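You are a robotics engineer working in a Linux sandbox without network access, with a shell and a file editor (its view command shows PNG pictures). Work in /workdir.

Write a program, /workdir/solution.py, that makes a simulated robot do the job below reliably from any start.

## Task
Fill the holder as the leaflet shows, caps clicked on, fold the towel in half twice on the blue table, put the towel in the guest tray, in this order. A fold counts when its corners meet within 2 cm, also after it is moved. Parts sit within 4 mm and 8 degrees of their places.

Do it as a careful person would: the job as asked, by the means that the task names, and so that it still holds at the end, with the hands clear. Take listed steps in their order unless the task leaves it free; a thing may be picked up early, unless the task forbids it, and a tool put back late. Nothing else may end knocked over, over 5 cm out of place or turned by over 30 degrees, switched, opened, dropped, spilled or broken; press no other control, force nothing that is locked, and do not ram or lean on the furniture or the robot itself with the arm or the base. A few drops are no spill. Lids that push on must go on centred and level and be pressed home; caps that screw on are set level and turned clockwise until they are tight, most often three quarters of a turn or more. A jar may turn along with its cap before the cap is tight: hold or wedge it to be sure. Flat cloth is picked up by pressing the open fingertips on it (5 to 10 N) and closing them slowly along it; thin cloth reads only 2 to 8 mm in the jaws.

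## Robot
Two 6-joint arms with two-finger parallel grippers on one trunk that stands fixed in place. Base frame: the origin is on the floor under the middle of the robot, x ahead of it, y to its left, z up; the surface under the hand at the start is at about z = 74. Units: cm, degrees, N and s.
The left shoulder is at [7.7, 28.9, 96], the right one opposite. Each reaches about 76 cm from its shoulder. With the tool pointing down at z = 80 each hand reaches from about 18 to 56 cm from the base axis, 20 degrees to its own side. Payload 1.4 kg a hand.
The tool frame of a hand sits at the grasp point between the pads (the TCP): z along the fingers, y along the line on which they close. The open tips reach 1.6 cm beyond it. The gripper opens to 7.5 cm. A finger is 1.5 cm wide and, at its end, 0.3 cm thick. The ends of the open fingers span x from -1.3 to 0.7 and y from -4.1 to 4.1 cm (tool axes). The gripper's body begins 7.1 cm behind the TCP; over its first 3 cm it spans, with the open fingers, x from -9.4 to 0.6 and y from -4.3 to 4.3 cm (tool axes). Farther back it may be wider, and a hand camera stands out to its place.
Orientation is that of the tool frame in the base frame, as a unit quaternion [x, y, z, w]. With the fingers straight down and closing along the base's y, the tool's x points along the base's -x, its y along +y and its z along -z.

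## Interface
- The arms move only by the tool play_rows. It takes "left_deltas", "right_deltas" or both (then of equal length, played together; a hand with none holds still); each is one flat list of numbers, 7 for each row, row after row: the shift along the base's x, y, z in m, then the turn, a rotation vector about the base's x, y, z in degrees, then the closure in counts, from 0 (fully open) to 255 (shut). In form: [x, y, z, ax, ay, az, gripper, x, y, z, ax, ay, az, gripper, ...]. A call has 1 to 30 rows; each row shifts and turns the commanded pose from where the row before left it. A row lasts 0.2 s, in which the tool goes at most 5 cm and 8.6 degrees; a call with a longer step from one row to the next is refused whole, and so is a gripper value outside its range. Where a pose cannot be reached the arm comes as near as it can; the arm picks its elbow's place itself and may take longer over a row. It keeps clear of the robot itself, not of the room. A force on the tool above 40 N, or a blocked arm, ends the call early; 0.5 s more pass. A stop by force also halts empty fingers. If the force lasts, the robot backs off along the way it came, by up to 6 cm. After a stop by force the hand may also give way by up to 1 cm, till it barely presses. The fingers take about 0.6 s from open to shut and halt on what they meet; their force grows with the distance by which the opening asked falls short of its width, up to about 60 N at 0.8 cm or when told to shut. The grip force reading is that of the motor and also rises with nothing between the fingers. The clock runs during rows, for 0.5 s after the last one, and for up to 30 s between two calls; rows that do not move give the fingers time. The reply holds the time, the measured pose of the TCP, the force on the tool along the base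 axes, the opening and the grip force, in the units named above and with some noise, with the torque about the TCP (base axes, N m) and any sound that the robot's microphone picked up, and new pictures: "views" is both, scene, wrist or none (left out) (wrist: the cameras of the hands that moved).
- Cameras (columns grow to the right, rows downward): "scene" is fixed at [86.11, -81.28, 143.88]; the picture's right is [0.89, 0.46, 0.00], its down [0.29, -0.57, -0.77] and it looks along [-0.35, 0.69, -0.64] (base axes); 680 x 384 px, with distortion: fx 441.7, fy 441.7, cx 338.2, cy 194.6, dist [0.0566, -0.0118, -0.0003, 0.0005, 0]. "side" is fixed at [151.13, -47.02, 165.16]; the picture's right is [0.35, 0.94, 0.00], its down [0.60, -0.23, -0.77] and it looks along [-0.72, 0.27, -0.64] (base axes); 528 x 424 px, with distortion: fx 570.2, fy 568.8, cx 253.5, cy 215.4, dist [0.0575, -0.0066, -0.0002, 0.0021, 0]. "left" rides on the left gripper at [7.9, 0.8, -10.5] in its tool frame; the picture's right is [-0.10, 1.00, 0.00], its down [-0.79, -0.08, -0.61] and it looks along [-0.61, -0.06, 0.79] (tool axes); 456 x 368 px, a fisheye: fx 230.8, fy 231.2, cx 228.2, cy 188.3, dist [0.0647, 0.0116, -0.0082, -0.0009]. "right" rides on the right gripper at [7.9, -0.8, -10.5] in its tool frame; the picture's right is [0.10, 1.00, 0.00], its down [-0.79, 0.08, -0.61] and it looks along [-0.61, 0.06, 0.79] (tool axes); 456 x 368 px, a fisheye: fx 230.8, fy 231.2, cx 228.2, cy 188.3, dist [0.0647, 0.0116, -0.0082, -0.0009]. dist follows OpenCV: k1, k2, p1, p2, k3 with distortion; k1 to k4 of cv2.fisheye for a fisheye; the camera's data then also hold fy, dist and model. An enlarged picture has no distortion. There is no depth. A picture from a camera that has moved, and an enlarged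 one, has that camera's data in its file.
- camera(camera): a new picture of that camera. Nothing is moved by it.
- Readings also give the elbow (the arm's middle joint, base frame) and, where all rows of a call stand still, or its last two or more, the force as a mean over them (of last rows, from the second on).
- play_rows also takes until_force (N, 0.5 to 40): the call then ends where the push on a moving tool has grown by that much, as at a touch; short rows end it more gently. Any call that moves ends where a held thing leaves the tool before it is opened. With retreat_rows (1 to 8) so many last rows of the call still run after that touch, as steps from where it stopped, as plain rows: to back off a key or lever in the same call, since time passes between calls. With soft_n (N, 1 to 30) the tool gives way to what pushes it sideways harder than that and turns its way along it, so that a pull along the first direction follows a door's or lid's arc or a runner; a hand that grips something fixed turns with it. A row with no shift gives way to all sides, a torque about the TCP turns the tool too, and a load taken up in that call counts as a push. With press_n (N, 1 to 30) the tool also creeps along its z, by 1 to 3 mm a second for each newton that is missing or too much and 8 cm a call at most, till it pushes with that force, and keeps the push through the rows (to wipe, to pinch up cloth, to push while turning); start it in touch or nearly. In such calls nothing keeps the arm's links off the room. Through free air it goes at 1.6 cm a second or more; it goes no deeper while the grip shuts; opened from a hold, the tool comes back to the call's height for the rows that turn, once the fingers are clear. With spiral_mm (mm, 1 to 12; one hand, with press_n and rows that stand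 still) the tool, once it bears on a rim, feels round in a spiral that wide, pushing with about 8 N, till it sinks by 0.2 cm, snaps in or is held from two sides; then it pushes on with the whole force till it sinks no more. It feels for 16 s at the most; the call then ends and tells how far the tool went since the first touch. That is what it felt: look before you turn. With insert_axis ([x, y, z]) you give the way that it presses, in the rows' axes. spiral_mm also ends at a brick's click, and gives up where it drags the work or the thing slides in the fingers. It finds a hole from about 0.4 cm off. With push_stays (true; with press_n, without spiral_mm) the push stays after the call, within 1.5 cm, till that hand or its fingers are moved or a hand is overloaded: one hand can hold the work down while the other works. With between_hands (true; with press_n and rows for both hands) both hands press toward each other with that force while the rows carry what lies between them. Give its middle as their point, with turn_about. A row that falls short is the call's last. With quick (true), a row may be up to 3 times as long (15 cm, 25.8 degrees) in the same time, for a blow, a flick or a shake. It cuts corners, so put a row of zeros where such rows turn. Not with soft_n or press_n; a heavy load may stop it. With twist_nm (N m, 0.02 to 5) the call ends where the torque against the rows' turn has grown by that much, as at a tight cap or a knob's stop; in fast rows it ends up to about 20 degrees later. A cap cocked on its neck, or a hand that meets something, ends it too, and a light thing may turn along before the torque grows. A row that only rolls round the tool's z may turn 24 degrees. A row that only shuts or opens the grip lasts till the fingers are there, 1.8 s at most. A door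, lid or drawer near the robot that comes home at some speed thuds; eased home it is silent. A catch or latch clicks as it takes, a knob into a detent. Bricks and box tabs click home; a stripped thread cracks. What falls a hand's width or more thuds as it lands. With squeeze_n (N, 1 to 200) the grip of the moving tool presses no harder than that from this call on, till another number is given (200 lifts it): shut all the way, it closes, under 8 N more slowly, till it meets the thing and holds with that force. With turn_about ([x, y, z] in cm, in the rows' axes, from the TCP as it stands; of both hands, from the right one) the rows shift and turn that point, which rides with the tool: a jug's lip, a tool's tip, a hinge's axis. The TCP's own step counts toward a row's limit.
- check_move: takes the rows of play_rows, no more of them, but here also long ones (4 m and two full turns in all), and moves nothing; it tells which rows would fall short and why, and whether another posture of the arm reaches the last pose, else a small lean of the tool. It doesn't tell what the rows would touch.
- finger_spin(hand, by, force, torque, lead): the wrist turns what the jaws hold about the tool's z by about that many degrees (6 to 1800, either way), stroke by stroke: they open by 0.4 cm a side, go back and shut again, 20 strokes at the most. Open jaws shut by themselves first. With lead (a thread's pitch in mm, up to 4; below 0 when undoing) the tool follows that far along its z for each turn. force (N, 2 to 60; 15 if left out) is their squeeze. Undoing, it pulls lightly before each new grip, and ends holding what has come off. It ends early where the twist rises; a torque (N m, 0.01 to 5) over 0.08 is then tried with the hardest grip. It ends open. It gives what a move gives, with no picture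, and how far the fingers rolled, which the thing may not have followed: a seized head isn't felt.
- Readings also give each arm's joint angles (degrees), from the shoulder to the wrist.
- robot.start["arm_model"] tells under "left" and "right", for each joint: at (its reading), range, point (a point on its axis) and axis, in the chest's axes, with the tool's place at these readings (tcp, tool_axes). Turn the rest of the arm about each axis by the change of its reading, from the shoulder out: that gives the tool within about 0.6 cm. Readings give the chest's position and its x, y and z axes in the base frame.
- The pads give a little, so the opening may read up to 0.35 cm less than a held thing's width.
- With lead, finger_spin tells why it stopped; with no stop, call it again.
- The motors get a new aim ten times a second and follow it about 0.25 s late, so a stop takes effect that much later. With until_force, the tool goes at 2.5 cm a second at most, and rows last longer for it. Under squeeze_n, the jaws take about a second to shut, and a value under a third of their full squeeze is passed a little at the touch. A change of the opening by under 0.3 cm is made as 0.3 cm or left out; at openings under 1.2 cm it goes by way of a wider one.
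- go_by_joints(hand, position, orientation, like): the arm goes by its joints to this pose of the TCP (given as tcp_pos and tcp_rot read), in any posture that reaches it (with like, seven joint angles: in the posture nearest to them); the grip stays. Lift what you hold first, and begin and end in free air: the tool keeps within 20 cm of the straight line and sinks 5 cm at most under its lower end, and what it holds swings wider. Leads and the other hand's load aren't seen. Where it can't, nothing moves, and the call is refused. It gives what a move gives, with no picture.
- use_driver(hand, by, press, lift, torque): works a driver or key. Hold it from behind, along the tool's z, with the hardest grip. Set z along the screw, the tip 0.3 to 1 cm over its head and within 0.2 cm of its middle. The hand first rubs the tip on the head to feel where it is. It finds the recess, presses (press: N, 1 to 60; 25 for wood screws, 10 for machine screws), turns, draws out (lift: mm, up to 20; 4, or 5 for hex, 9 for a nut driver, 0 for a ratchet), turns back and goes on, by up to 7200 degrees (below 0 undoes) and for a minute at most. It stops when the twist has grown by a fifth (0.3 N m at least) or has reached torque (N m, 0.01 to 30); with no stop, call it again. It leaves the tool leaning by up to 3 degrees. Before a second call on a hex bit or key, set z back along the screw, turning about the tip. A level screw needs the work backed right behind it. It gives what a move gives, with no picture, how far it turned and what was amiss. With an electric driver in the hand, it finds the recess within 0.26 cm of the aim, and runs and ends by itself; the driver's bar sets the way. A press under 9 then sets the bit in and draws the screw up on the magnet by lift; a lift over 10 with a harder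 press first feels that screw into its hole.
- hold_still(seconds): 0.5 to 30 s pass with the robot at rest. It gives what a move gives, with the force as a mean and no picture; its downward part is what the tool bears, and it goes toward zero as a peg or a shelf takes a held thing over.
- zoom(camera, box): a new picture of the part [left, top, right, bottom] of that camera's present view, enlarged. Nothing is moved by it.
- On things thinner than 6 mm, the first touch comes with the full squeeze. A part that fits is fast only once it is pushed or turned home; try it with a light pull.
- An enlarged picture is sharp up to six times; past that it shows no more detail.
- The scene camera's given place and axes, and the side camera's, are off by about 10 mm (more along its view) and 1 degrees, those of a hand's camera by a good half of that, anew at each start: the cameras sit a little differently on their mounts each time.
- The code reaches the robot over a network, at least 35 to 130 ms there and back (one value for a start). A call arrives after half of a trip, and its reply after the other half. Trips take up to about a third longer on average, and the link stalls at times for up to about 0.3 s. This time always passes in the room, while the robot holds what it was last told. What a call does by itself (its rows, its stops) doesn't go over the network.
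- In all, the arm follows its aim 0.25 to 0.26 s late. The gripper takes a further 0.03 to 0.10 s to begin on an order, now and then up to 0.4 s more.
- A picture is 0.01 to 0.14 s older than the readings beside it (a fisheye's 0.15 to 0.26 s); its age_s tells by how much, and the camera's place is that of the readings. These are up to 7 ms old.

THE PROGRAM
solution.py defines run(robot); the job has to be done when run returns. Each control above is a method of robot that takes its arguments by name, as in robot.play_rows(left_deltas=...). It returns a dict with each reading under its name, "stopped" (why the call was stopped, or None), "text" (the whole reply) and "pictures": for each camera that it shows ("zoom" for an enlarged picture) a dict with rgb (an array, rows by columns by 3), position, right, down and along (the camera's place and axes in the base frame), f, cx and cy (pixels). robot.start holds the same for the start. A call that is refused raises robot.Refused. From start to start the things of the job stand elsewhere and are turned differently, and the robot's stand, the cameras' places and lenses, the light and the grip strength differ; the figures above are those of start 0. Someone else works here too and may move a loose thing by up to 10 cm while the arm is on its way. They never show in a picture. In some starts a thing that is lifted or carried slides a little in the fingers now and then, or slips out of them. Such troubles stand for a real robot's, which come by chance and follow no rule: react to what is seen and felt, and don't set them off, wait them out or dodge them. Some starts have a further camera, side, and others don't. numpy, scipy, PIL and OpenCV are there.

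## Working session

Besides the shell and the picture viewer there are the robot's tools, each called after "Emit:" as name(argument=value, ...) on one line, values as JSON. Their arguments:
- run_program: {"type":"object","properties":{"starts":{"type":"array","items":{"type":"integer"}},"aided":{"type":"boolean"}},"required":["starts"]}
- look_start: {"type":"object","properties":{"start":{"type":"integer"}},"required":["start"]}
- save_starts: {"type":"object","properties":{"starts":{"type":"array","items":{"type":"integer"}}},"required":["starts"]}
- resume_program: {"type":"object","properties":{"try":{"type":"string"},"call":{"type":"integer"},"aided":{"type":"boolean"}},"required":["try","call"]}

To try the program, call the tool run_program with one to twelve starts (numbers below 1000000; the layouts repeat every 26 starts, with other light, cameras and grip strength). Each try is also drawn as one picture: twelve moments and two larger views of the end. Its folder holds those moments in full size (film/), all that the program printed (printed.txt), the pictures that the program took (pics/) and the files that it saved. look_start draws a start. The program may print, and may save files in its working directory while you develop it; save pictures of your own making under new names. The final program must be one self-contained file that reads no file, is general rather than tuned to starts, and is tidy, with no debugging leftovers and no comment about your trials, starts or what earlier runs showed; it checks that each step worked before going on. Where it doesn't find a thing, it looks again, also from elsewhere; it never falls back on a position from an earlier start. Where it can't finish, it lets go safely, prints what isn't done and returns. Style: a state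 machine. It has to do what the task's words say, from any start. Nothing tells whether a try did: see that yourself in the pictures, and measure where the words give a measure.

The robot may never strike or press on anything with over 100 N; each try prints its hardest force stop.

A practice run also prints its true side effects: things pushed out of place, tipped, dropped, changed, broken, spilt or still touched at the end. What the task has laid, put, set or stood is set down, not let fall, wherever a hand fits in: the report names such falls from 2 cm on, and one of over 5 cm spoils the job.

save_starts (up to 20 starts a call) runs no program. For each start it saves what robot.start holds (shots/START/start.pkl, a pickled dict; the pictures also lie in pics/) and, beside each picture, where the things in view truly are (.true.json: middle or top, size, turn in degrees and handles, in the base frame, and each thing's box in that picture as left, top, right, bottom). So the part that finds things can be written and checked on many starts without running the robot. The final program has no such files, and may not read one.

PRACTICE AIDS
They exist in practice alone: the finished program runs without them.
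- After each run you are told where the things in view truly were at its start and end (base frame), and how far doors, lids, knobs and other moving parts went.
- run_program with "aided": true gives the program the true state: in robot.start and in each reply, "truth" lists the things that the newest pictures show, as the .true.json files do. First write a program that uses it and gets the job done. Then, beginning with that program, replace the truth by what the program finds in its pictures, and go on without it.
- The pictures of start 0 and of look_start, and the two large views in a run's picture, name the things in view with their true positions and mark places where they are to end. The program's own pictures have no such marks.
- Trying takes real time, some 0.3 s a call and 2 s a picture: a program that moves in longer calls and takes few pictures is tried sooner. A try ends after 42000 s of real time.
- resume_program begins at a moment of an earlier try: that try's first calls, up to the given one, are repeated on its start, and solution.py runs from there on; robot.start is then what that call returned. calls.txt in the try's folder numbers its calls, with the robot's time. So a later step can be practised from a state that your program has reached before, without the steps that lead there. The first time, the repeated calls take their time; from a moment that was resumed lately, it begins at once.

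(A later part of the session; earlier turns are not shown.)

Emit:
run_program(starts=[295,296,297,298,299,300,301,302,303,304,305,306], aided=false)

```text
start 295: the program ran to its end; ended at 1051 s after 566 calls; force stops 0; side effects: none; picture: runs/115_start295/film.png
truly, at the start (base frame, cm): mini shampoo bottle middle [52.2, 16.8, 77.6], turned 161.0 degrees; mini hair oil bottle middle [68.2, 28.1, 77.6], turned -171.0 degrees; mini body wash bottle middle [55.9, 23.9, 77.6], turned -159.0 degrees; mini lotion bottle middle [36.8, 41.5, 77.6], turned -45.0 degrees; talc shaker middle [66.4, 39.8, 77.3], turned 69.0 degrees; bottle cap middle [40.2, 27.5, 74.8], turned 140.0 degrees; bottle cap middle [46.7, 25.1, 74.8], turned 162.0 degrees; bottle cap middle [35.1, 32.9, 74.8], turned -22.0 degrees; bottle cap middle [50.5, 37.2, 74.8], turned -179.0 degrees; towel middle [44.9, -0.2, 76.2], its own corners [[40.5, 7.6, 74.3], [42.4, -5.3, 74.3], [42.3, -8.3, 78.3], [47.4, 12.1, 74.4]], 23% lying open; blue table top [64.0, 3.0, 74.0], turned -90.0 degrees; tray top [49.3, -31.6, 74.5], turned -67.0 degrees; guest tray middle [49.3, -31.6, 75.4], turned -67.0 degrees; bottle holder middle [62.5, 3.0, 75.2], turned -90.0 degrees
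truly, at the end (base frame, cm): mini shampoo bottle middle [62.4, 14.3, 78.4], turned 146.0 degrees; mini hair oil bottle middle [62.5, 8.6, 78.4], turned 170.0 degrees; mini body wash bottle middle [62.4, 3.1, 78.4], turned -163.0 degrees; mini lotion bottle middle [62.5, -2.6, 78.4], turned -97.0 degrees; talc shaker middle [62.5, -8.1, 78.1], turned 41.0 degrees; bottle cap middle [62.4, 3.1, 81.9], turned 120.0 degrees; bottle cap middle [62.5, -2.6, 81.9], turned 139.0 degrees; bottle cap middle [62.4, 14.3, 81.9], turned -42.0 degrees; bottle cap middle [62.5, 8.6, 81.9], turned 152.0 degrees; towel middle [48.1, -32.3, 75.6], its own corners [[36.9, -30.0, 74.9], [36.6, -30.0, 75.8], [37.8, -29.1, 76.9], [37.7, -29.5, 74.8]], 27% lying open; blue table top [64.0, 3.0, 74.0], turned -90.0 degrees; tray top [49.3, -31.6, 74.5], turned -67.0 degrees; guest tray middle [49.3, -31.6, 75.4], turned -67.0 degrees
Done: the holder is filled and the folded towel lies in the tray.

start 296: the program ran to its end; ended at 1330 s after 676 calls; force stops 0; side effects: none; picture: runs/115_start296/film.png
truly, at the start (base frame, cm): mini shampoo bottle middle [45.1, 30.0, 77.6], turned 141.0 degrees; mini hair oil bottle middle [50.9, 25.2, 77.6], turned -102.0 degrees; mini body wash bottle middle [31.4, 12.1, 77.6], turned -39.0 degrees; mini lotion bottle middle [30.9, 5.8, 77.6], turned 87.0 degrees; talc shaker middle [38.8, 17.5, 77.3], turned 5.0 degrees; bottle cap middle [46.8, 38.3, 74.8], turned 135.0 degrees; bottle cap middle [45.4, 21.2, 74.8], turned 160.0 degrees; bottle cap middle [54.0, 31.1, 74.8], turned 13.0 degrees; bottle cap middle [26.1, 20.1, 74.8], turned 174.0 degrees; towel middle [45.5, -6.1, 76.2], its own corners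 [[44.8, 3.4, 74.3], [41.6, -10.1, 74.3], [39.7, -9.8, 77.0], [52.7, 3.5, 74.3]], 22% lying open; blue table top [59.0, -2.0, 74.0], turned -90.0 degrees; tray top [50.7, -39.1, 74.5], turned -67.0 degrees; bottle holder middle [57.5, -2.0, 75.2], turned -90.0 degrees
truly, at the end (base frame, cm): mini shampoo bottle middle [57.4, 9.3, 78.4], turned 87.0 degrees; mini hair oil bottle middle [57.4, 3.7, 78.4], turned -123.0 degrees; mini body wash bottle middle [57.5, -1.9, 78.4], turned -21.0 degrees; mini lotion bottle middle [57.4, -7.6, 78.4], turned 31.0 degrees; talc shaker middle [57.4, -13.3, 78.1], turned -33.0 degrees; bottle cap middle [57.4, 9.3, 81.9], turned 102.0 degrees; bottle cap middle [57.5, -1.9, 81.9], turned 141.0 degrees; bottle cap middle [57.4, 3.7, 81.9], turned -16.0 degrees; bottle cap middle [57.4, -7.6, 81.9], turned 130.0 degrees; towel middle [49.3, -39.2, 75.7], its own corners [[38.0, -37.1, 74.9], [37.8, -37.5, 75.6], [39.2, -36.5, 77.1], [38.9, -36.7, 74.8]], 26% lying open; blue table top [59.0, -2.0, 74.0], turned -90.0 degrees; tray top [50.7, -39.1, 74.5], turned -67.0 degrees; guest tray middle [50.7, -39.1, 75.4], turned -67.0 degrees
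Done: the holder is filled and the folded towel lies in the tray.

start 297: the program ran to its end; ended at 2556 s after 1183 calls; force stops 2, the hardest at 54 N; side effects: none; picture: runs/115_start297/film.png
truly, at the start (base frame, cm): mini shampoo bottle middle [47.9, 29.6, 77.6], turned 35.0 degrees; mini hair oil bottle middle [30.9, 48.5, 77.6], turned -173.0 degrees; mini body wash bottle middle [33.0, 16.1, 77.6], turned -88.0 degrees; mini lotion bottle middle [41.9, 19.9, 77.6], turned -124.0 degrees; talc shaker middle [26.8, 23.8, 77.3], turned 107.0 degrees; bottle cap middle [20.0, 22.1, 74.8], turned 82.0 degrees; bottle cap middle [34.2, 7.4, 74.8], turned 52.0 degrees; bottle cap middle [36.5, 33.7, 74.8], turned -138.0 degrees; bottle cap middle [22.1, 8.8, 74.8], turned -66.0 degrees; towel middle [50.9, -0.7, 76.3], its own corners [[44.9, 6.8, 74.3], [49.6, -5.6, 74.3], [50.2, -9.4, 78.6], [51.9, 12.0, 74.5]], 24% lying open; blue table top [60.8, 15.6, 74.0], turned -45.0 degrees; tray top [74.5, -20.1, 74.5], turned -36.0 degrees; bottle holder middle [59.8, 14.5, 75.2], turned -45.0 degrees
truly, at the end (base frame, cm): mini shampoo bottle middle [51.9, 22.4, 78.4], turned -3.0 degrees; mini hair oil bottle middle [55.7, 18.5, 78.4], turned 130.0 degrees; mini body wash bottle middle [59.8, 14.5, 78.4], turned -76.0 degrees; mini lotion bottle middle [63.7, 10.6, 78.4], turned -127.0 degrees; talc shaker middle [67.7, 6.6, 78.1], turned 163.0 degrees; bottle cap middle [51.9, 22.4, 81.9], turned 164.0 degrees; bottle cap middle [63.7, 10.6, 81.9], turned 72.0 degrees; bottle cap middle [59.8, 14.5, 81.9], turned -161.0 degrees; bottle cap middle [55.7, 18.5, 81.9], turned -130.0 degrees; towel middle [73.7, -20.2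, 75.9], its own corners [[63.6, -26.2, 75.0], [63.4, -25.5, 74.8], [65.1, -23.7, 74.9], [63.7, -25.0, 76.5]], 26% lying open; blue table top [60.8, 15.6, 74.0], turned -45.0 degrees; tray top [74.5, -20.1, 74.5], turned -36.0 degrees
Setback in put: the cap does not go into its place.
Setback in shake_out: the hands stopped: stopped in row 13 (right hand): the held thing left the tool; the commanded pose is now the measured one.
Setback in shake_out: the fingers have missed the towel.
Setback in spread_out: the hands stopped: stopped in row 16 (right hand): the held thing left the tool; the commanded pose is now the measured one.
Setback in shake_out: the hands stopped: stopped in row 11 (right hand): the held thing left the tool; the commanded pose is now the measured one.
Setback in shake_out: the hands stopped: stopped in row 8 (left hand): the held thing left the tool; the commanded pose is now the measured one.
Done: the holder is filled and the folded towel lies in the tray.

start 298: the program ran to its end; ended at 887 s after 491 calls; force stops 0; side effects: none; picture: runs/115_start298/film.png
truly, at the start (base frame, cm): mini shampoo bottle middle [34.0, 12.3, 77.6], turned -83.0 degrees; mini hair oil bottle middle [62.5, 10.0, 77.6], turned -25.0 degrees; mini body wash bottle middle [35.3, 3.7, 77.6], turned -104.0 degrees; mini lotion bottle middle [36.0, 24.3, 77.6], turned 137.0 degrees; talc shaker middle [65.3, 26.3, 77.3], turned -29.0 degrees; bottle cap middle [44.5, 16.1, 74.8], turned -129.0 degrees; bottle cap middle [39.1, 11.9, 74.8], turned -66.0 degrees; bottle cap middle [45.8, 22.8, 74.8], turned -29.0 degrees; bottle cap middle [51.4, 7.2, 74.8], turned 155.0 degrees; towel middle [40.3, -18.8, 76.5], its own corners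 [[37.4, -9.5, 74.3], [36.5, -22.6, 74.3], [43.6, -33.6, 77.6], [44.5, -9.0, 74.3]], 25% lying open; blue table top [59.0, -12.0, 74.0], turned -90.0 degrees; tray top [55.1, -38.5, 74.5], turned -92.0 degrees; bottle holder middle [57.5, -12.0, 75.2], turned -90.0 degrees; guest tray middle [55.1, -38.5, 75.4], turned -92.0 degrees
truly, at the end (base frame, cm): mini shampoo bottle middle [57.5, -0.9, 78.4], turned -79.0 degrees; mini hair oil bottle middle [57.6, -6.2, 78.4], turned -40.0 degrees; mini body wash bottle middle [57.4, -12.1, 78.4], turned -89.0 degrees; mini lotion bottle middle [57.4, -17.7, 78.4], turned 89.0 degrees; talc shaker middle [57.4, -23.2, 78.1], turned -38.0 degrees; bottle cap middle [57.6, -6.2, 81.9], turned -154.0 degrees; bottle cap middle [57.4, -17.7, 81.9], turned -104.0 degrees; bottle cap middle [57.5, -0.9, 81.9], turned -49.0 degrees; bottle cap middle [57.4, -12.1, 81.9], turned 136.0 degrees; towel middle [53.8, -38.4, 75.8], its own corners [[43.5, -33.5, 75.7], [43.5, -33.0, 74.9], [44.5, -32.2, 74.9], [44.5, -33.2, 76.8]], 26% lying open; blue table top [59.0, -12.0, 74.0], turned -90.0 degrees; tray top [55.1, -38.5, 74.5], turned -92.0 degrees; guest tray middle [55.1, -38.5, 75.4], turned -92.0 degrees
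Done: the holder is filled and the folded towel lies in the tray.

start 299: the program ran to its end; ended at 748 s after 414 calls; force stops 0; side effects: none; picture: runs/115_start299/film.png
truly, at the start (base frame, cm): mini shampoo bottle middle [29.2, 9.9, 77.6], turned -143.0 degrees; mini hair oil bottle middle [67.8, 36.6, 77.6], turned -171.0 degrees; mini body wash bottle middle [41.6, 23.2, 77.6], turned 97.0 degrees; mini lotion bottle middle [28.3, 2.5, 77.6], turned 175.0 degrees; talc shaker middle [69.7, 23.1, 77.3], turned 28.0 degrees; bottle cap middle [45.6, 40.3, 74.8], turned -46.0 degrees; bottle cap middle [51.0, 15.9, 74.8], turned -170.0 degrees; bottle cap middle [41.7, 15.7, 74.8], turned 22.0 degrees; bottle cap middle [59.0, 36.2, 74.8], turned -175.0 degrees; towel middle [43.6, -4.3, 76.4], its own corners [[44.4, 5.5, 74.3], [39.3, -7.0, 74.3], [37.1, -9.8, 78.2], [52.0, 4.8, 74.5]], 23% lying open; blue table top [59.0, -2.0, 74.0], turned -90.0 degrees; tray top [44.9, -40.8, 74.5], turned -78.0 degrees; bottle holder middle [57.5, -2.0, 75.2], turned -90.0 degrees; guest tray middle [44.9, -40.8, 75.4], turned -78.0 degrees
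truly, at the end (base frame, cm): mini shampoo bottle middle [57.5, 9.3, 78.4], turned -124.0 degrees; mini hair oil bottle middle [57.4, 3.6, 78.4], turned 156.0 degrees; mini body wash bottle middle [57.4, -1.9, 78.4], turned 76.0 degrees; mini lotion bottle middle [57.5, -7.7, 78.4], turned -172.0 degrees; talc shaker middle [57.6, -13.2, 78.1], turned -6.0 degrees; bottle cap middle [57.5, 9.3, 81.9], turned -83.0 degrees; bottle cap middle [57.4, -1.9, 81.9], turned 175.0 degrees; bottle cap middle [57.5, -7.7, 81.9], turned -7.0 degrees; bottle cap middle [57.4, 3.6, 81.9], turned 151.0 degrees; towel middle [43.2, -40.8, 75.7], its own corners [[33.3, -35.8, 76.2], [34.6, -35.9, 74.8], [32.9, -35.8, 74.8], [32.2, -36.2, 75.1]], 26% lying open; tray top [44.9, -40.8, 74.5], turned -78.0 degrees; guest tray middle [44.9, -40.8, 75.4], turned -78.0 degrees
Done: the holder is filled and the folded towel lies in the tray.

start 300: the program ran to its end; ended at 953 s after 517 calls; force stops 0; side effects: none; picture: runs/115_start300/film.png
truly, at the start (base frame, cm): mini shampoo bottle middle [27.7, 39.6, 77.6], turned -158.0 degrees; mini hair oil bottle middle [48.3, 37.6, 77.6], turned -18.0 degrees; mini body wash bottle middle [41.7, 7.4, 77.6], turned -41.0 degrees; mini lotion bottle middle [32.0, 12.6, 77.6], turned -174.0 degrees; talc shaker middle [25.2, 16.3, 77.3], turned -10.0 degrees; bottle cap middle [46.6, 18.0, 74.8], turned 155.0 degrees; bottle cap middle [34.0, 34.0, 74.8], turned 42.0 degrees; bottle cap middle [55.6, 29.2, 74.8], turned -54.0 degrees; bottle cap middle [44.5, 12.4, 74.8], turned 121.0 degrees; towel middle [55.9, -8.3, 76.6], its own corners [[47.1, -3.5, 74.3], [54.9, -13.5, 74.3], [64.2, -21.2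, 75.6], [52.9, 2.6, 74.3]], 24% lying open; blue table top [64.3, 12.0, 74.0], turned -45.0 degrees; tray top [74.2, -25.5, 74.5], turned -43.0 degrees; bottle holder middle [63.3, 11.0, 75.2], turned -45.0 degrees
truly, at the end (base frame, cm): mini shampoo bottle middle [55.4, 18.9, 78.4], turned 106.0 degrees; mini hair oil bottle middle [59.3, 14.8, 78.4], turned -44.0 degrees; mini body wash bottle middle [63.3, 11.1, 78.4], turned -27.0 degrees; mini lotion bottle middle [67.3, 7.0, 78.4], turned -160.0 degrees; talc shaker middle [71.2, 3.1, 78.1], turned 75.0 degrees; bottle cap middle [55.4, 18.9, 81.9], turned 143.0 degrees; bottle cap middle [63.3, 11.1, 81.9], turned 0.0 degrees; bottle cap middle [67.3, 7.0, 81.9], turned -74.0 degrees; bottle cap middle [59.3, 14.8, 81.9], turned 130.0 degrees; towel middle [73.2, -26.0, 75.9], its own corners [[61.9, -29.1, 75.1], [62.8, -30.0, 74.9], [62.8, -29.1, 74.8], [62.3, -28.3, 76.6]], 26% lying open; blue table top [64.3, 12.0, 74.0], turned -45.0 degrees; tray top [74.2, -25.5, 74.5], turned -43.0 degrees
Done: the holder is filled and the folded towel lies in the tray.

start 301: the program ran to its end; ended at 2581 s after 1166 calls; force stops 1, the hardest at 47 N; side effects: none; picture: runs/115_start301/film.png
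truly, at the start (base frame, cm): mini shampoo bottle middle [31.3, 43.8, 77.6], turned -105.0 degrees; mini hair oil bottle middle [42.3, 14.3, 77.6], turned 137.0 degrees; mini body wash bottle middle [40.9, 28.9, 77.6], turned -115.0 degrees; mini lotion bottle middle [41.5, 38.5, 77.6], turned 151.0 degrees; talc shaker middle [27.2, 3.1, 77.3], turned -128.0 degrees; bottle cap middle [22.5, 15.8, 74.8], turned -12.0 degrees; bottle cap middle [24.1, 36.1, 74.8], turned 29.0 degrees; bottle cap middle [28.5, 22.2, 74.8], turned 178.0 degrees; bottle cap middle [37.4, 18.2, 74.8], turned -105.0 degrees; towel middle [50.1, -5.7, 76.2], its own corners [[42.2, -0.4, 74.3], [50.7, -11.1, 74.3], [51.4, -14.2, 77.0], [46.1, 6.0, 74.4]], 23% lying open; blue table top [57.3, 12.0, 74.0], turned -45.0 degrees; tray top [72.4, -21.5, 74.5], turned -36.0 degrees; bottle holder middle [56.2, 11.0, 75.2], turned -45.0 degrees; leaflet middle [73.4, 21.3, 87.3], turned -52.0 degrees
truly, at the end (base frame, cm): mini shampoo bottle middle [48.3, 18.8, 78.4], turned -164.0 degrees; mini hair oil bottle middle [52.2, 14.9, 78.4], turned 97.0 degrees; mini body wash bottle middle [56.3, 11.0, 78.4], turned -134.0 degrees; mini lotion bottle middle [60.2, 7.0, 78.4], turned 114.0 degrees; talc shaker middle [64.2, 3.1, 78.1], turned -86.0 degrees; bottle cap middle [48.3, 18.8, 81.9], turned 15.0 degrees; bottle cap middle [52.2, 14.9, 81.9], turned -83.0 degrees; bottle cap middle [56.3, 11.0, 81.9], turned -153.0 degrees; bottle cap middle [60.2, 7.0, 81.9], turned -107.0 degrees; towel middle [71.2, -21.5, 75.8], its own corners [[61.0, -27.5, 74.9], [62.0, -28.2, 75.6], [62.5, -26.9, 77.1], [61.5, -26.6, 74.8]], 26% lying open; blue table top [57.3, 12.0, 74.0], turned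 -45.0 degrees; tray top [72.4, -21.5, 74.5], turned -36.0 degrees
Setback in shake_out: the hands stopped: stopped in row 10 (right hand): the held thing left the tool; the commanded pose is now the measured one.
Setback in spread_out: the hands stopped: stopped in row 6 (right hand): the held thing left the tool; the commanded pose is now the measured one.
Setback in spread_out: the hands stopped: stopped in row 12 (right hand): the held thing left the tool; the commanded pose is now the measured one.
Setback in shake_out: the hands stopped: stopped in row 16 (right hand): the held thing left the tool; the commanded pose is now the measured one.
Done: the holder is filled and the folded towel lies in the tray.

start 302: the program ran to its end; ended at 1147 s after 611 calls; force stops 0; side effects: none; picture: runs/115_start302/film.png
truly, at the start (base frame, cm): mini shampoo bottle middle [36.3, -7.2, 77.6], turned 46.0 degrees; mini hair oil bottle middle [21.5, 8.5, 77.6], turned 44.0 degrees; mini body wash bottle middle [27.3, 11.8, 77.6], turned -112.0 degrees; mini lotion bottle middle [49.8, 18.4, 77.6], turned -54.0 degrees; talc shaker middle [50.9, 29.9, 77.3], turned 132.0 degrees; bottle cap middle [42.7, 35.5, 74.8], turned 35.0 degrees; bottle cap middle [31.3, 40.8, 74.8], turned 17.0 degrees; bottle cap middle [30.2, 0.8, 74.8], turned -6.0 degrees; bottle cap middle [50.4, 7.9, 74.8], turned -76.0 degrees; towel middle [57.3, -15.8, 76.4], its own corners [[51.0, -8.3, 74.3], [56.1, -20.8, 74.3], [56.6, -24.3, 78.3], [57.0, -3.5, 74.5]], 23% lying open; blue table top [64.3, 4.9, 74.0], turned -45.0 degrees; tray top [76.8, -30.0, 74.5], turned -45.0 degrees; bottle holder middle [63.3, 3.9, 75.2], turned -45.0 degrees
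truly, at the end (base frame, cm): mini shampoo bottle middle [55.3, 11.9, 78.4], turned 76.0 degrees; mini hair oil bottle middle [59.3, 8.0, 78.4], turned 150.0 degrees; mini body wash bottle middle [63.1, 3.9, 78.4], turned -37.0 degrees; mini lotion bottle middle [67.2, 0.0, 78.4], turned -66.0 degrees; talc shaker middle [71.4, -4.0, 78.1], turned 107.0 degrees; bottle cap middle [67.2, 0.0, 81.9], turned 1.0 degrees; bottle cap middle [55.3, 11.9, 81.9], turned -12.0 degrees; bottle cap middle [63.1, 3.9, 81.9], turned 20.0 degrees; bottle cap middle [59.3, 8.0, 81.9], turned -131.0 degrees; towel middle [74.5, -30.5, 76.2], its own corners [[63.9, -33.5, 77.1], [63.7, -33.2, 76.5], [63.9, -32.8, 75.7], [64.5, -32.3, 78.2]], 24% lying open; blue table top [64.3, 4.9, 74.0], turned -45.0 degrees; tray top [76.8, -30.0, 74.5], turned -45.0 degrees
Setback in pick: the cap is not as it was seen before.
Done: the holder is filled and the folded towel lies in the tray.

start 303: the program ran to its end; ended at 974 s after 535 calls; force stops 0; side effects: none; picture: runs/115_start303/film.png
truly, at the start (base frame, cm): mini shampoo bottle middle [45.6, 26.2, 77.6], turned 104.0 degrees; mini hair oil bottle middle [33.6, 12.4, 77.6], turned 99.0 degrees; mini body wash bottle middle [39.8, 14.4, 77.6], turned 143.0 degrees; mini lotion bottle middle [29.6, 17.2, 77.6], turned 110.0 degrees; talc shaker middle [31.3, -4.7, 77.3], turned -177.0 degrees; bottle cap middle [44.2, 32.6, 74.8], turned -167.0 degrees; bottle cap middle [28.1, 2.0, 74.8], turned -37.0 degrees; bottle cap middle [22.1, 14.7, 74.8], turned -79.0 degrees; bottle cap middle [33.8, 32.1, 74.8], turned -70.0 degrees; towel middle [45.2, -6.6, 76.3], its own corners [[36.7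, -0.6, 74.3], [45.4, -11.9, 74.3], [47.1, -16.8, 75.6], [41.1, 5.1, 74.3]], 23% lying open; blue table top [57.3, 12.0, 74.0], turned -45.0 degrees; tray top [72.6, -26.6, 74.5], turned -19.0 degrees; bottle holder middle [56.2, 11.0, 75.2], turned -45.0 degrees
truly, at the end (base frame, cm): mini shampoo bottle middle [48.2, 18.9, 78.4], turned 94.0 degrees; mini hair oil bottle middle [52.2, 15.0, 78.4], turned 99.0 degrees; mini body wash bottle middle [56.2, 10.9, 78.4], turned 117.0 degrees; mini lotion bottle middle [60.3, 6.9, 78.4], turned 145.0 degrees; talc shaker middle [64.1, 2.9, 78.1], turned -148.0 degrees; bottle cap middle [60.3, 6.9, 81.9], turned 166.0 degrees; bottle cap middle [52.2, 15.0, 81.9], turned -3.0 degrees; bottle cap middle [48.2, 18.9, 81.9], turned -50.0 degrees; bottle cap middle [56.2, 10.9, 81.9], turned -94.0 degrees; towel middle [72.1, -28.0, 75.9], its own corners [[64.6, -36.1, 74.8], [64.5, -35.7, 76.6], [65.2, -37.2, 75.8], [64.7, -37.0, 75.1]], 26% lying open; blue table top [57.3, 12.0, 74.0], turned -45.0 degrees; tray top [72.6, -26.6, 74.5], turned -19.0 degrees
Setback in shake_out: the hands stopped: stopped in row 10 (right hand): the held thing left the tool; the commanded pose is now the measured one.
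Setback in spread_out: the hands stopped: stopped in row 20 (left hand): the held thing left the tool; the commanded pose is now the measured one.
Done: the holder is filled and the folded towel lies in the tray.

start 304: the program ran to its end; ended at 779 s after 442 calls; force stops 0; side effects: none; picture: runs/115_start304/film.png
truly, at the start (base frame, cm): mini shampoo bottle middle [40.0, 35.9, 77.6], turned -53.0 degrees; mini hair oil bottle middle [18.2, 33.6, 77.6], turned 150.0 degrees; mini body wash bottle middle [32.5, 33.8, 77.6], turned -35.0 degrees; mini lotion bottle middle [32.7, 43.8, 77.6], turned 28.0 degrees; talc shaker middle [23.7, 18.9, 77.3], turned 108.0 degrees; bottle cap middle [54.5, 48.9, 74.8], turned -144.0 degrees; bottle cap middle [35.9, 27.9, 74.8], turned -83.0 degrees; bottle cap middle [43.9, 27.7, 74.8], turned 75.0 degrees; bottle cap middle [29.4, 20.6, 74.8], turned -170.0 degrees; towel middle [34.2, -0.6, 76.3], its own corners [[34.0, 9.2, 74.3], [30.2, -4.1, 74.3], [30.7, -13.4, 77.0], [42.0, 9.0, 74.3]], 22% lying open; blue table top [49.0, 8.0, 74.0], turned -90.0 degrees; tray top [36.7, -27.9, 74.5], turned -117.0 degrees; guest tray middle [36.7, -27.9, 75.4], turned -117.0 degrees; bottle holder middle [47.5, 8.0, 75.2], turned -90.0 degrees; leaflet middle [68.3, 17.6, 87.3], turned -81.0 degrees
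truly, at the end (base frame, cm): mini shampoo bottle middle [47.4, 19.2, 78.4], turned -77.0 degrees; mini hair oil bottle middle [47.5, 13.5, 78.4], turned -120.0 degrees; mini body wash bottle middle [47.4, 8.1, 78.4], turned -115.0 degrees; mini lotion bottle middle [47.6, 2.4, 78.4], turned -63.0 degrees; talc shaker middle [47.5, -3.3, 78.1], turned 55.0 degrees; bottle cap middle [47.4, 19.2, 81.9], turned -179.0 degrees; bottle cap middle [47.6, 2.4, 81.9], turned -112.0 degrees; bottle cap middle [47.5, 13.5, 81.9], turned 57.0 degrees; bottle cap middle [47.4, 8.1, 81.9], turned -161.0 degrees; towel middle [38.5, -28.5, 75.7], its own corners [[43.9, -38.5, 75.2], [43.1, -39.0, 75.9], [42.4, -39.1, 76.8], [42.9, -38.3, 74.8]], 27% lying open; blue table top [49.0, 8.0, 74.0], turned -90.0 degrees; tray top [36.7, -27.9, 74.5], turned -117.0 degrees; guest tray middle [36.7, -27.9, 75.4], turned -117.0 degrees
Done: the holder is filled and the folded towel lies in the tray.

start 305: the program ran to its end; ended at 656 s after 378 calls; force stops 0; side effects: none; picture: runs/115_start305/film.png
truly, at the start (base frame, cm): mini shampoo bottle middle [38.2, 21.0, 77.6], turned 176.0 degrees; mini hair oil bottle middle [31.6, 27.9, 77.6], turned 53.0 degrees; mini body wash bottle middle [38.9, 13.9, 77.6], turned 165.0 degrees; mini lotion bottle middle [45.4, 1.2, 77.6], turned 135.0 degrees; talc shaker middle [25.4, 0.7, 77.3], turned -65.0 degrees; bottle cap middle [44.8, 38.9, 74.8], turned -68.0 degrees; bottle cap middle [53.7, 31.5, 74.8], turned -56.0 degrees; bottle cap middle [39.9, 4.5, 74.8], turned -173.0 degrees; bottle cap middle [48.1, 17.1, 74.8], turned 27.0 degrees; towel middle [36.4, -15.7, 76.4], its own corners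 [[36.6, -6.3, 74.3], [31.8, -19.5, 74.3], [31.2, -15.8, 79.2], [45.1, -7.5, 74.3]], 21% lying open; blue table top [54.0, -7.0, 74.0], turned -90.0 degrees; tray top [39.1, -34.6, 74.5], turned -94.0 degrees; bottle holder middle [52.5, -7.0, 75.2], turned -90.0 degrees; guest tray middle [39.1, -34.6, 75.4], turned -94.0 degrees; leaflet middle [73.7, -8.8, 87.3], turned -94.0 degrees
truly, at the end (base frame, cm): mini shampoo bottle middle [52.5, 4.3, 78.4], turned -72.0 degrees; mini hair oil bottle middle [52.6, -1.3, 78.4], turned 37.0 degrees; mini body wash bottle middle [52.6, -7.0, 78.4], turned -179.0 degrees; mini lotion bottle middle [52.5, -12.5, 78.4], turned 178.0 degrees; talc shaker middle [52.5, -18.3, 78.1], turned -108.0 degrees; bottle cap middle [52.6, -1.3, 81.9], turned -114.0 degrees; bottle cap middle [52.6, -7.0, 81.9], turned -96.0 degrees; bottle cap middle [52.5, -12.5, 81.9], turned 163.0 degrees; bottle cap middle [52.5, 4.3, 81.9], turned 75.0 degrees; towel middle [37.4, -33.9, 75.7], its own corners [[28.8, -26.5, 75.1], [28.3, -26.5, 76.0], [29.4, -26.7, 77.0], [29.6, -26.9, 74.8]], 26% lying open; blue table top [54.0, -7.0, 74.0], turned -90.0 degrees; tray top [39.1, -34.6, 74.5], turned -94.0 degrees; guest tray middle [39.1, -34.6, 75.4], turned -94.0 degrees
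Setback in put: the left arm stopped: stopped in row 5 (left hand): the held thing left the tool; the commanded pose is now the measured one.
Setback in pick: the left arm stopped: stopped in row 6 (left hand): the held thing left the tool; the commanded pose is now the measured one.
Done: the holder is filled and the folded towel lies in the tray.

start 306: the program ran to its end; ended at 712 s after 402 calls; force stops 0; side effects: none; picture: runs/115_start306/film.png
truly, at the start (base frame, cm): mini shampoo bottle middle [59.1, 41.6, 77.6], turned 65.0 degrees; mini hair oil bottle middle [55.9, 30.5, 77.6], turned 135.0 degrees; mini body wash bottle middle [59.1, 17.7, 77.6], turned 123.0 degrees; mini lotion bottle middle [32.5, 9.7, 77.6], turned -116.0 degrees; talc shaker middle [50.0, 22.9, 77.3], turned -6.0 degrees; bottle cap middle [40.1, 33.2, 74.8], turned 152.0 degrees; bottle cap middle [48.7, 10.3, 74.8], turned -142.0 degrees; bottle cap middle [39.1, 13.4, 74.8], turned -148.0 degrees; bottle cap middle [45.5, 39.3, 74.8], turned 54.0 degrees; towel middle [34.4, -8.2, 76.4], its own corners [[36.9, 1.5, 74.3], [29.3, -9.7, 74.3], [27.1, -12.3, 78.8], [44.4, -0.4, 74.5]], 23% lying open; blue table top [59.0, -2.0, 74.0], turned -90.0 degrees; tray top [56.3, -43.2, 74.5], turned -105.0 degrees; bottle holder middle [57.5, -2.0, 75.2], turned -90.0 degrees
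truly, at the end (base frame, cm): mini shampoo bottle middle [57.4, 9.3, 78.4], turned 16.0 degrees; mini hair oil bottle middle [57.4, 3.7, 78.4], turned 94.0 degrees; mini body wash bottle middle [57.5, -2.0, 78.4], turned 105.0 degrees; mini lotion bottle middle [57.6, -7.7, 78.4], turned -115.0 degrees; talc shaker middle [57.5, -13.3, 78.1], turned -37.0 degrees; bottle cap middle [57.4, 9.3, 81.9], turned 125.0 degrees; bottle cap middle [57.5, -2.0, 81.9], turned -158.0 degrees; bottle cap middle [57.6, -7.7, 81.9], turned -177.0 degrees; bottle cap middle [57.4, 3.7, 81.9], turned 15.0 degrees; towel middle [55.3, -42.9, 75.9], its own corners [[48.1, -34.7, 74.8], [48.4, -35.0, 77.4], [47.1, -34.8, 75.8], [46.9, -35.0, 74.9]], 26% lying open; blue table top [59.0, -2.0, 74.0], turned -90.0 degrees; tray top [56.3, -43.2, 74.5], turned -105.0 degrees; guest tray middle [56.3, -43.2, 75.4], turned -105.0 degrees
Done: the holder is filled and the folded towel lies in the tray.
```

```bash
cd /workdir; ls runs/115_start297; ls runs/115_start297/film; ls runs/115_start297/pics | tail -5; tail -3 runs/115_start297/calls.txt | cut -c1-300; cat > cd.py <<'E'
import numpy as np,sys
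for l in sys.stdin:
    s,c=l.split(' ',1); c=np.array(eval(c)); D=lambda i,j:round(float(np.hypot(*(c[i]-c[j])[:2])),2)
    print(s,'fold1 (03,12)',D(0,3),D(1,2),'fold2 (01,23)',D(0,1),D(2,3),'diag',D(0,2),D(1,3),'z order',np.argsort(c[:,2]))
E
python cd.py <<'E'
295 [[36.9, -30.0, 74.9], [36.6, -30.0, 75.8], [37.8, -29.1, 76.9], [37.7, -29.5, 74.8]]
296 [[38.0, -37.1, 74.9], [37.8, -37.5, 75.6], [39.2, -36.5, 77.1], [38.9, -36.7, 74.8]]
297 [[63.6, -26.2, 75.0], [63.4, -25.5, 74.8], [65.1, -23.7, 74.9], [63.7, -25.0, 76.5]]
298 [[43.5, -33.5, 75.7], [43.5, -33.0, 74.9], [44.5, -32.2, 74.9], [44.5, -33.2, 76.8]]
299 [[33.3, -35.8, 76.2], [34.6, -35.9, 74.8], [32.9, -35.8, 74.8], [32.2, -36.2, 75.1]]
300 [[61.9, -29.1, 75.1], [62.8, -30.0, 74.9], [62.8, -29.1, 74.8], [62.3, -28.3, 76.6]]
301 [[61.0, -27.5, 74.9], [62.0, -28.2, 75.6], [62.5, -26.9, 77.1], [61.5, -26.6, 74.8]]
302 [[63.9, -33.5, 77.1], [63.7, -33.2, 76.5], [63.9, -32.8, 75.7], [64.5, -32.3, 78.2]]
303 [[64.6, -36.1, 74.8], [64.5, -35.7, 76.6], [65.2, -37.2, 75.8], [64.7, -37.0, 75.1]]
304 [[43.9, -38.5, 75.2], [43.1, -39.0, 75.9], [42.4, -39.1, 76.8], [42.9, -38.3, 74.8]]
305 [[28.8, -26.5, 75.1], [28.3, -26.5, 76.0], [29.4, -26.7, 77.0], [29.6, -26.9, 74.8]]
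306 [[48.1, -34.7, 74.8], [48.4, -35.0, 77.4], [47.1, -34.8, 75.8], [46.9, -35.0, 74.9]]
E
python st.py 114 | awk '!s[$0]++' | cut -c1-220; cat st.py
```

```text
calls.txt
film
film.png
pics
printed.txt
solution.py
00_0s.png
01_69s.png
02_121s.png
03_250s.png
04_493s.png
05_770s.png
06_954s.png
07_1318s.png
08_1800s.png
09_2341s.png
10_2500s.png
11_2556s.png
987_right.png
991_left.json
991_left.png
999_left.json
999_left.png
1181 2551.3 s play_rows
1182 2551.4 s camera
1183 2556.1 s play_rows
295 fold1 (03,12) 0.94 1.5 fold2 (01,23) 0.3 0.41 diag 1.27 1.21 z order [3 0 1 2]
296 fold1 (03,12) 0.98 1.72 fold2 (01,23) 0.45 0.36 diag 1.34 1.36 z order [3 0 1 2]
297 fold1 (03,12) 1.2 2.48 fold2 (01,23) 0.73 1.91 diag 2.92 0.58 z order [1 2 0 3]
298 fold1 (03,12) 1.04 1.28 fold2 (01,23) 0.5 1.0 diag 1.64 1.02 z order [1 2 0 3]
299 fold1 (03,12) 1.17 1.7 fold2 (01,23) 1.3 0.81 diag 0.4 2.42 z order [1 2 3 0]
300 fold1 (03,12) 0.89 0.9 fold2 (01,23) 1.27 0.94 diag 0.9 1.77 z order [2 1 0 3]
301 fold1 (03,12) 1.03 1.39 fold2 (01,23) 1.22 1.04 diag 1.62 1.68 z order [3 0 1 2]
302 fold1 (03,12) 1.34 0.45 fold2 (01,23) 0.36 0.78 diag 0.7 1.2 z order [2 1 0 3]
303 fold1 (03,12) 0.91 1.66 fold2 (01,23) 0.41 0.54 diag 1.25 1.32 z order [0 3 2 1]
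304 fold1 (03,12) 1.02 0.71 fold2 (01,23) 0.94 0.94 diag 1.62 0.73 z order [3 0 1 2]
305 fold1 (03,12) 0.89 1.12 fold2 (01,23) 0.5 0.28 diag 0.63 1.36 z order [3 0 1 2]
306 fold1 (03,12) 1.24 1.32 fold2 (01,23) 0.42 0.28 diag 1.0 1.5 z order [0 3 2 1]

271 421  5.8 0.5 1: [0.6 0.4] [0.2 1.2] 2: [0.5 0.3] [0.9 0.2] [ 0.3 -0.9] 
271 553  7.4 0.5 1: [0.8 0.2] [-0.5  0.8] 2: [0.8 0.2] [0.9 0.3] [ 1.2 -1. ] 3: [0.5 0.3 1.5] [0.9 0.5 2. ] [ 0.4 -0.4  3.2] 1.0 
271 834  7.4 0.5 1: [ 0.2 -0.3] [-0.2  1. ] 2: [ 0.2 -0.3] [ 0.3 -0.2] [ 0.1 -1.2] 3: [0.4 0.7 1. ] [0.4 0.9 1.9] [-0.2  0.4  3.1] 0.9 
271 961  7.4 0 1: [-0.2 -0.2] [0.1 0.6] 2: [-0.3 -0.2] [ 1.3 -0.1] [ 0.5 -1.5] 
271 1095  7.4 0 1: [-0.3 -0.6] [0.2 0.1] 2: [-0.3 -0.7] [ 1.6 -0.6] [ 1.4 -3.2] 
272 387  6.5 0 1: [-0.2  0. ] [-0.   0.5] 2: [-0.2  0. ] [-0.4  0.1] [-0.6 -1.3] 3: [0.1 1.1 0.9] [-0.1  1.1  2.2] [-0.6 -0.2  2.9] 1.5 
272 649  6.5 0 1: [ 0.3 -0. ] [-0.3  0.9] 2: [0.3 0.1] [0.  0.2] [ 0.1 -1. ] 3: [1.  0.8 1.2] [0.6 1.  1.7] [ 0.3 -0.   2.6] 1.3 
272 823  6.5 0.5 1: [0.7 0.8] [-1.5  1.3] 2: [0.7 0.8] [0.9 1.1] [1.9 0.1] 3: [1.  1.2 1.2] [1.3 1.2 1.7] [2.1 0.5 3.3] 2.2 
272 1005  5.8 0.5 1: [0.6 0.3] [-0.5  0.6] 2: [0.5 0.1] [-0.2  0.5] [ 0.  -0.9] 3: [0.  1.2 1.1] [-0.7  1.7  1.8] [-0.9  0.2  2.4] 1.9 
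274 428  7.4 0.5 1: [ 0.6 -0.7] [0.4 0.8] 2: [ 0.5 -0.5] [ 1.3 -0. ] [ 0.2 -1.4] 
274 732  6.5 0 1: [ 0.4 -0. ] [-0.3  0.8] 2: [0.4 0.3] [0.5 0.4] [ 0.3 -0.8] 3: [0.6 0.8 1.1] [1.  1.  1.6] [0.4 0.2 2.6] 1.4 
274 965  6.5 0 1: [ 0.5 -0.4] [-0.   0.4] 2: [ 0.4 -0.5] [0.5 0.1] [-0.  -1.6] 3: [0.6 0.1 1.3] [1.  1.  2.5] [-0.1 -0.4  3.3] 1.7 
276 407  7.4 0.5 1: [ 0.3 -0. ] [0.3 0.7] 2: [ 0.2 -0.1] [0.8 0.1] [ 0.1 -1.5] 3: [0.6 0.6 1.4] [1.1 1.  3.1] [-0.2 -0.1  3.9] 1.7 
276 884  6.5 0 1: [-0.3  0.1] [-0.4  0.6] 2: [-0.3  0.1] [0.4 0. ] [-0.1 -1.3] 3: [-0.7  2.3  1.1] [-0.1  2.5  1.9] [-0.7  1.4  2.5] 2.5 
276 1059  5.8 0 1: [ 0.3 -0.5] [-0.5  0.8] 2: [ 0.1 -0.2] [-0.3  0.1] [ 0.  -1.3] 3: [0.7 1.3 1.1] [1.  2.  2.1] [1.1 0.7 2.5] 2.2 
278 725  7.4 0.5 1: [0.3 0.5] [-1.2  1.6] 2: [0.3 0.5] [-0.1  0.1] [ 0.5 -0.7] 3: [0.5 1.2 1.1] [0.  1.1 2.1] [0.5 1.  3.1] 1.3 
279 560  7.4 0 1: [ 0.5 -0. ] [ 1.1 -0.7] 2: [ 0.4 -0. ] [ 1.1 -1.2] [ 0.3 -0.2] 3: [0.8 0.8 1. ] [1.  0.1 2.8] [0.3 0.8 1.6] 1.1 
279 786  7.4 0.5 1: [ 0.6 -0. ] [-0.4  0.8] 2: [ 0.6 -0. ] [-0.2 -0.2] [-0.4 -1.5] 3: [0.2 0.6 1.2] [-0.7  1.3  1.9] [-1.2 -0.1  2.7] 1.5 
282 429  5.8 0.5 1: [0.4 0.2] [0.1 0.7] 2: [0.4 0.1] [1.1 0.4] [ 0.4 -0.9] 3: [0.6 0.4 1.4] [1.2 0.7 1.9] [ 0.6 -0.6  2.8] 1.4 
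282 680  6.5 0 1: [ 0.  -0.5] [-0.3  0.7] 2: [ 0.1 -0.2] [0.2 0.2] [ 0.1 -1. ] 3: [0.  0.9 1.3] [0.5 1.  1.8] [ 0.1 -0.2  2.6] 1.3 
282 857  6.5 0.5 1: [0.3 0.6] [-0.6  1.4] 2: [0.3 0.6] [-0.   0.5] [ 0.1 -0.3] 3: [0.2 1.  1.2] [-0.1  1.1  1.8] [0.1 0.6 2.7] 1.1 
282 1139  6.5 0 1: [0.4 0.3] [-1.   1.2] 2: [0.4 0.3] [0. 0.] [ 0.4 -1.1] 3: [0.4 1.2 0.9] [0.  1.  1.9] [0.6 0.5 3.2] 1.3 
284 407  6.5 0.5 1: [0.1 0.3] [-0.1  0.7] 2: [0.  0.3] [0.9 0.6] [ 0.6 -0.6] 3: [0.1 0.6 1.4] [0.9 1.8 1.8] [0.7 0.4 2.6] 2.0 
284 694  6.5 0 1: [ 0.2 -0. ] [-0.3  1. ] 2: [0.1 0.1] [0.8 0.3] [ 0.5 -1.1] 3: [0.7 0.9 0.9] [1.  0.8 2.1] [1. 0. 3.] 1.3 
284 837  5.8 0.5 1: [0.9 1.1] [-1.4  1.8] 2: [0.9 1. ] [0.1 0.7] [1.  0.3] 3: [1.1 1.2 1. ] [0.5 0.9 2.3] [1.3 0.7 3. ] 1.6 
284 1010  6.5 0.5 1: [0.7 0.5] [0.2 0.9] 2: [0.6 0.6] [0.5 0.9] [-0.1 -0.3] 3: [0.7 0.9 0.9] [0.2 0.9 1.9] [0.  0.2 2.8] 1.1 
286 581  6.5 0 1: [ 0.  -0.2] [-0.5  0.6] 2: [-0.  -0.1] [0.1 0.1] [ 0.1 -1.4] 3: [-0.1  0.3  1.2] [-0.   0.5  2.1] [-0.7 -0.7  3.2] 1.4 
286 729  6.5 0.5 1: [0.3 0.4] [-0.3  1.2] 2: [0.2 0.3] [0.7 0.4] [ 0.4 -0.6] 3: [-0.3  1.8  0.9] [-0.1  2.1  1.4] [-0.4  1.4  2.5] 2.1 
286 902  7.4 0 1: [ 0.1 -0. ] [-0.1  0.5] 2: [ 0.1 -0.1] [-0.7 -0.4] [-0.7 -1.7] 3: [0.3 1.1 0.8] [-0.5  1.4  1.3] [-1.   0.6  2.7] 1.5 
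290 281  6.5 0 1: [0.2 0.6] [ 0.8 -0.7] 2: [0.2 0.5] [ 0.3 -0.7] [-0.1  0.6] 3: [0.2 0.8 1.3] [-0.2 -0.4  2.6] [0.2 0.9 1.8] 1.4 
290 843  6.5 0 1: [ 0.4 -0.5] [-0.8  0.4] 2: [ 0.4 -0.3] [0.1 0.3] [ 0.4 -1.3] 3: [0.1 0.6 1.5] [-0.7  1.1  2. ] [-1.  -0.3  2.5] 1.4 
293 329  6.5 0.5 1: [0.9 0.5] [-0.7  1.2] 2: [0.9 0.5] [-0.2 -0. ] [-0.3 -0.9] 3: [0.9 1.2 0.8] [0.1 1.4 1.6] [-0.1  1.2  2.2] 1.5 
293 526  7.4 0.5 1: [0.7 0.1] [-1.2  1.5] 2: [0.8 0.4] [-0.8 -0.4] [-0.1 -0.6] 3: [0.7 1.  1.1] [-0.4  0.9  1.4] [-0.2  0.8  2.9] 1.2 
293 688  7.4 0 1: [ 0.3 -0.1] [-0.8  0.8] 2: [ 0.3 -0.1] [-0.1 -0.3] [-0.3 -1.6] 3: [0.4 1.6 0.9] [-0.1  2.   1.3] [-0.4  1.6  3.5] 2.0 
293 894  6.5 0 1: [-0.1 -0.3] [-1.  1.] 2: [-0.3  0.1] [0.4 0.6] [ 0.8 -0.6] 3: [-0.4  0.5  1.2] [0.4 0.9 1.6] [0.4 0.1 2.6] 1.0 
294 407  6.5 0.5 1: [0.1 0.5] [-0.6  0.9] 2: [0.2 0.5] [0.  0.7] [ 0.4 -0.4] 3: [-0.1  1.   1.1] [0.2 1.5 1.6] [0.1 0.8 2.5] 1.5 
294 606  6.5 0.5 1: [0.6 0.3] [-0.9  1.6] 2: [0.7 0.4] [0.  0.2] [ 0.6 -0.5] 3: [0.5 1.4 1. ] [-0.3  1.4  1.4] [-0.   1.1  3.3] 1.5 
294 812  7.4 0.5 1: [ 0.1 -0.1] [-0.7  0.9] 2: [-0.1  0.1] [-0.6 -0.3] [-0.  -1.6] 3: [0.2 0.8 1.2] [-0.5  1.1  1.8] [-0.2  0.   2.6] 1.2 
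294 1006  7.4 0 1: [ 0.4 -0.1] [-0.3  1.2] 2: [ 0.4 -0. ] [1.1 0.1] [ 0.9 -1. ] 3: [1.5 0.  1.7] [-9.5  2.5  0.9] [-10.6   3.5   0.3] 12.6 
"""corner statistics of folds: st.py RUN..."""
from rp import *
import re
def main(run):
    lines=open(f'runs/{run}/log.txt').read().split('\n'); st=None; order=None; prev=None; var=''
    for l in lines:
        if l.startswith('=='): st=l.split()[1]; n=int(l.split()[3])
        if '## view area' in l or '## released' in l: c=np.array(eval(re.search(r'\[\[.*?\]\]',l).group()))
        if '## VARIANT' in l: var=l.split('VARIANT')[1]
        if l.startswith('== fold_across'):
            job=snap(run,n); flap,end=job.ends
            if prev is None and 'c' not in dir(): c=np.array([t for t in start(run)['truth'] if 'towel' in t['name']][0]['own_corners'])
            d=norm((c-end.point)[:,:2]); i=np.argsort(d); e=sorted(i[:2],key=lambda k:c[k,2]); f=sorted(i[2:],key=lambda k:-c[k,2]); order=e+f
            h=azimuth(c[f].mean(0)-c[e].mean(0))+90*end.side; F=flat_pose(*c[e[0],:2],h); side=end.side
            loc=lambda c,F:(carry(inverse(F),c[order])*(1,side,1))
            q=loc(c,F); print('\n'+run[-3:],n,var,'1:',q[1,:2].round(1),(q[2]-q[3])[:2].round(1),end=' ')
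        if '## released' in l and order and st=='fold_across': q=loc(c,F); print('2:',*(q[1:]-q[0])[:,:2].round(1),end=' ')
        if l.startswith('== view_towel') and prev=='stow' and order:
            job=snap(run,n); G=flat_pose(*c[order[0],:2],job.open_side); q=loc(c,G); 
            if (place(job.scene.tray)-c[order[0]])@G[:3,0]<0: q[:,:2]*=-1
            print('3:',*q[1:].round(1),'%.1f'%max(norm((q-np.roll(q,k,0))[:,:2]).max() for k in(1,2)),end=' ')
        if l.startswith('=='): prev=st
for a in sys.argv[1:]:
    for r in sorted(glob.glob(f'runs/{a}*')): main(r[5:])
print()
```

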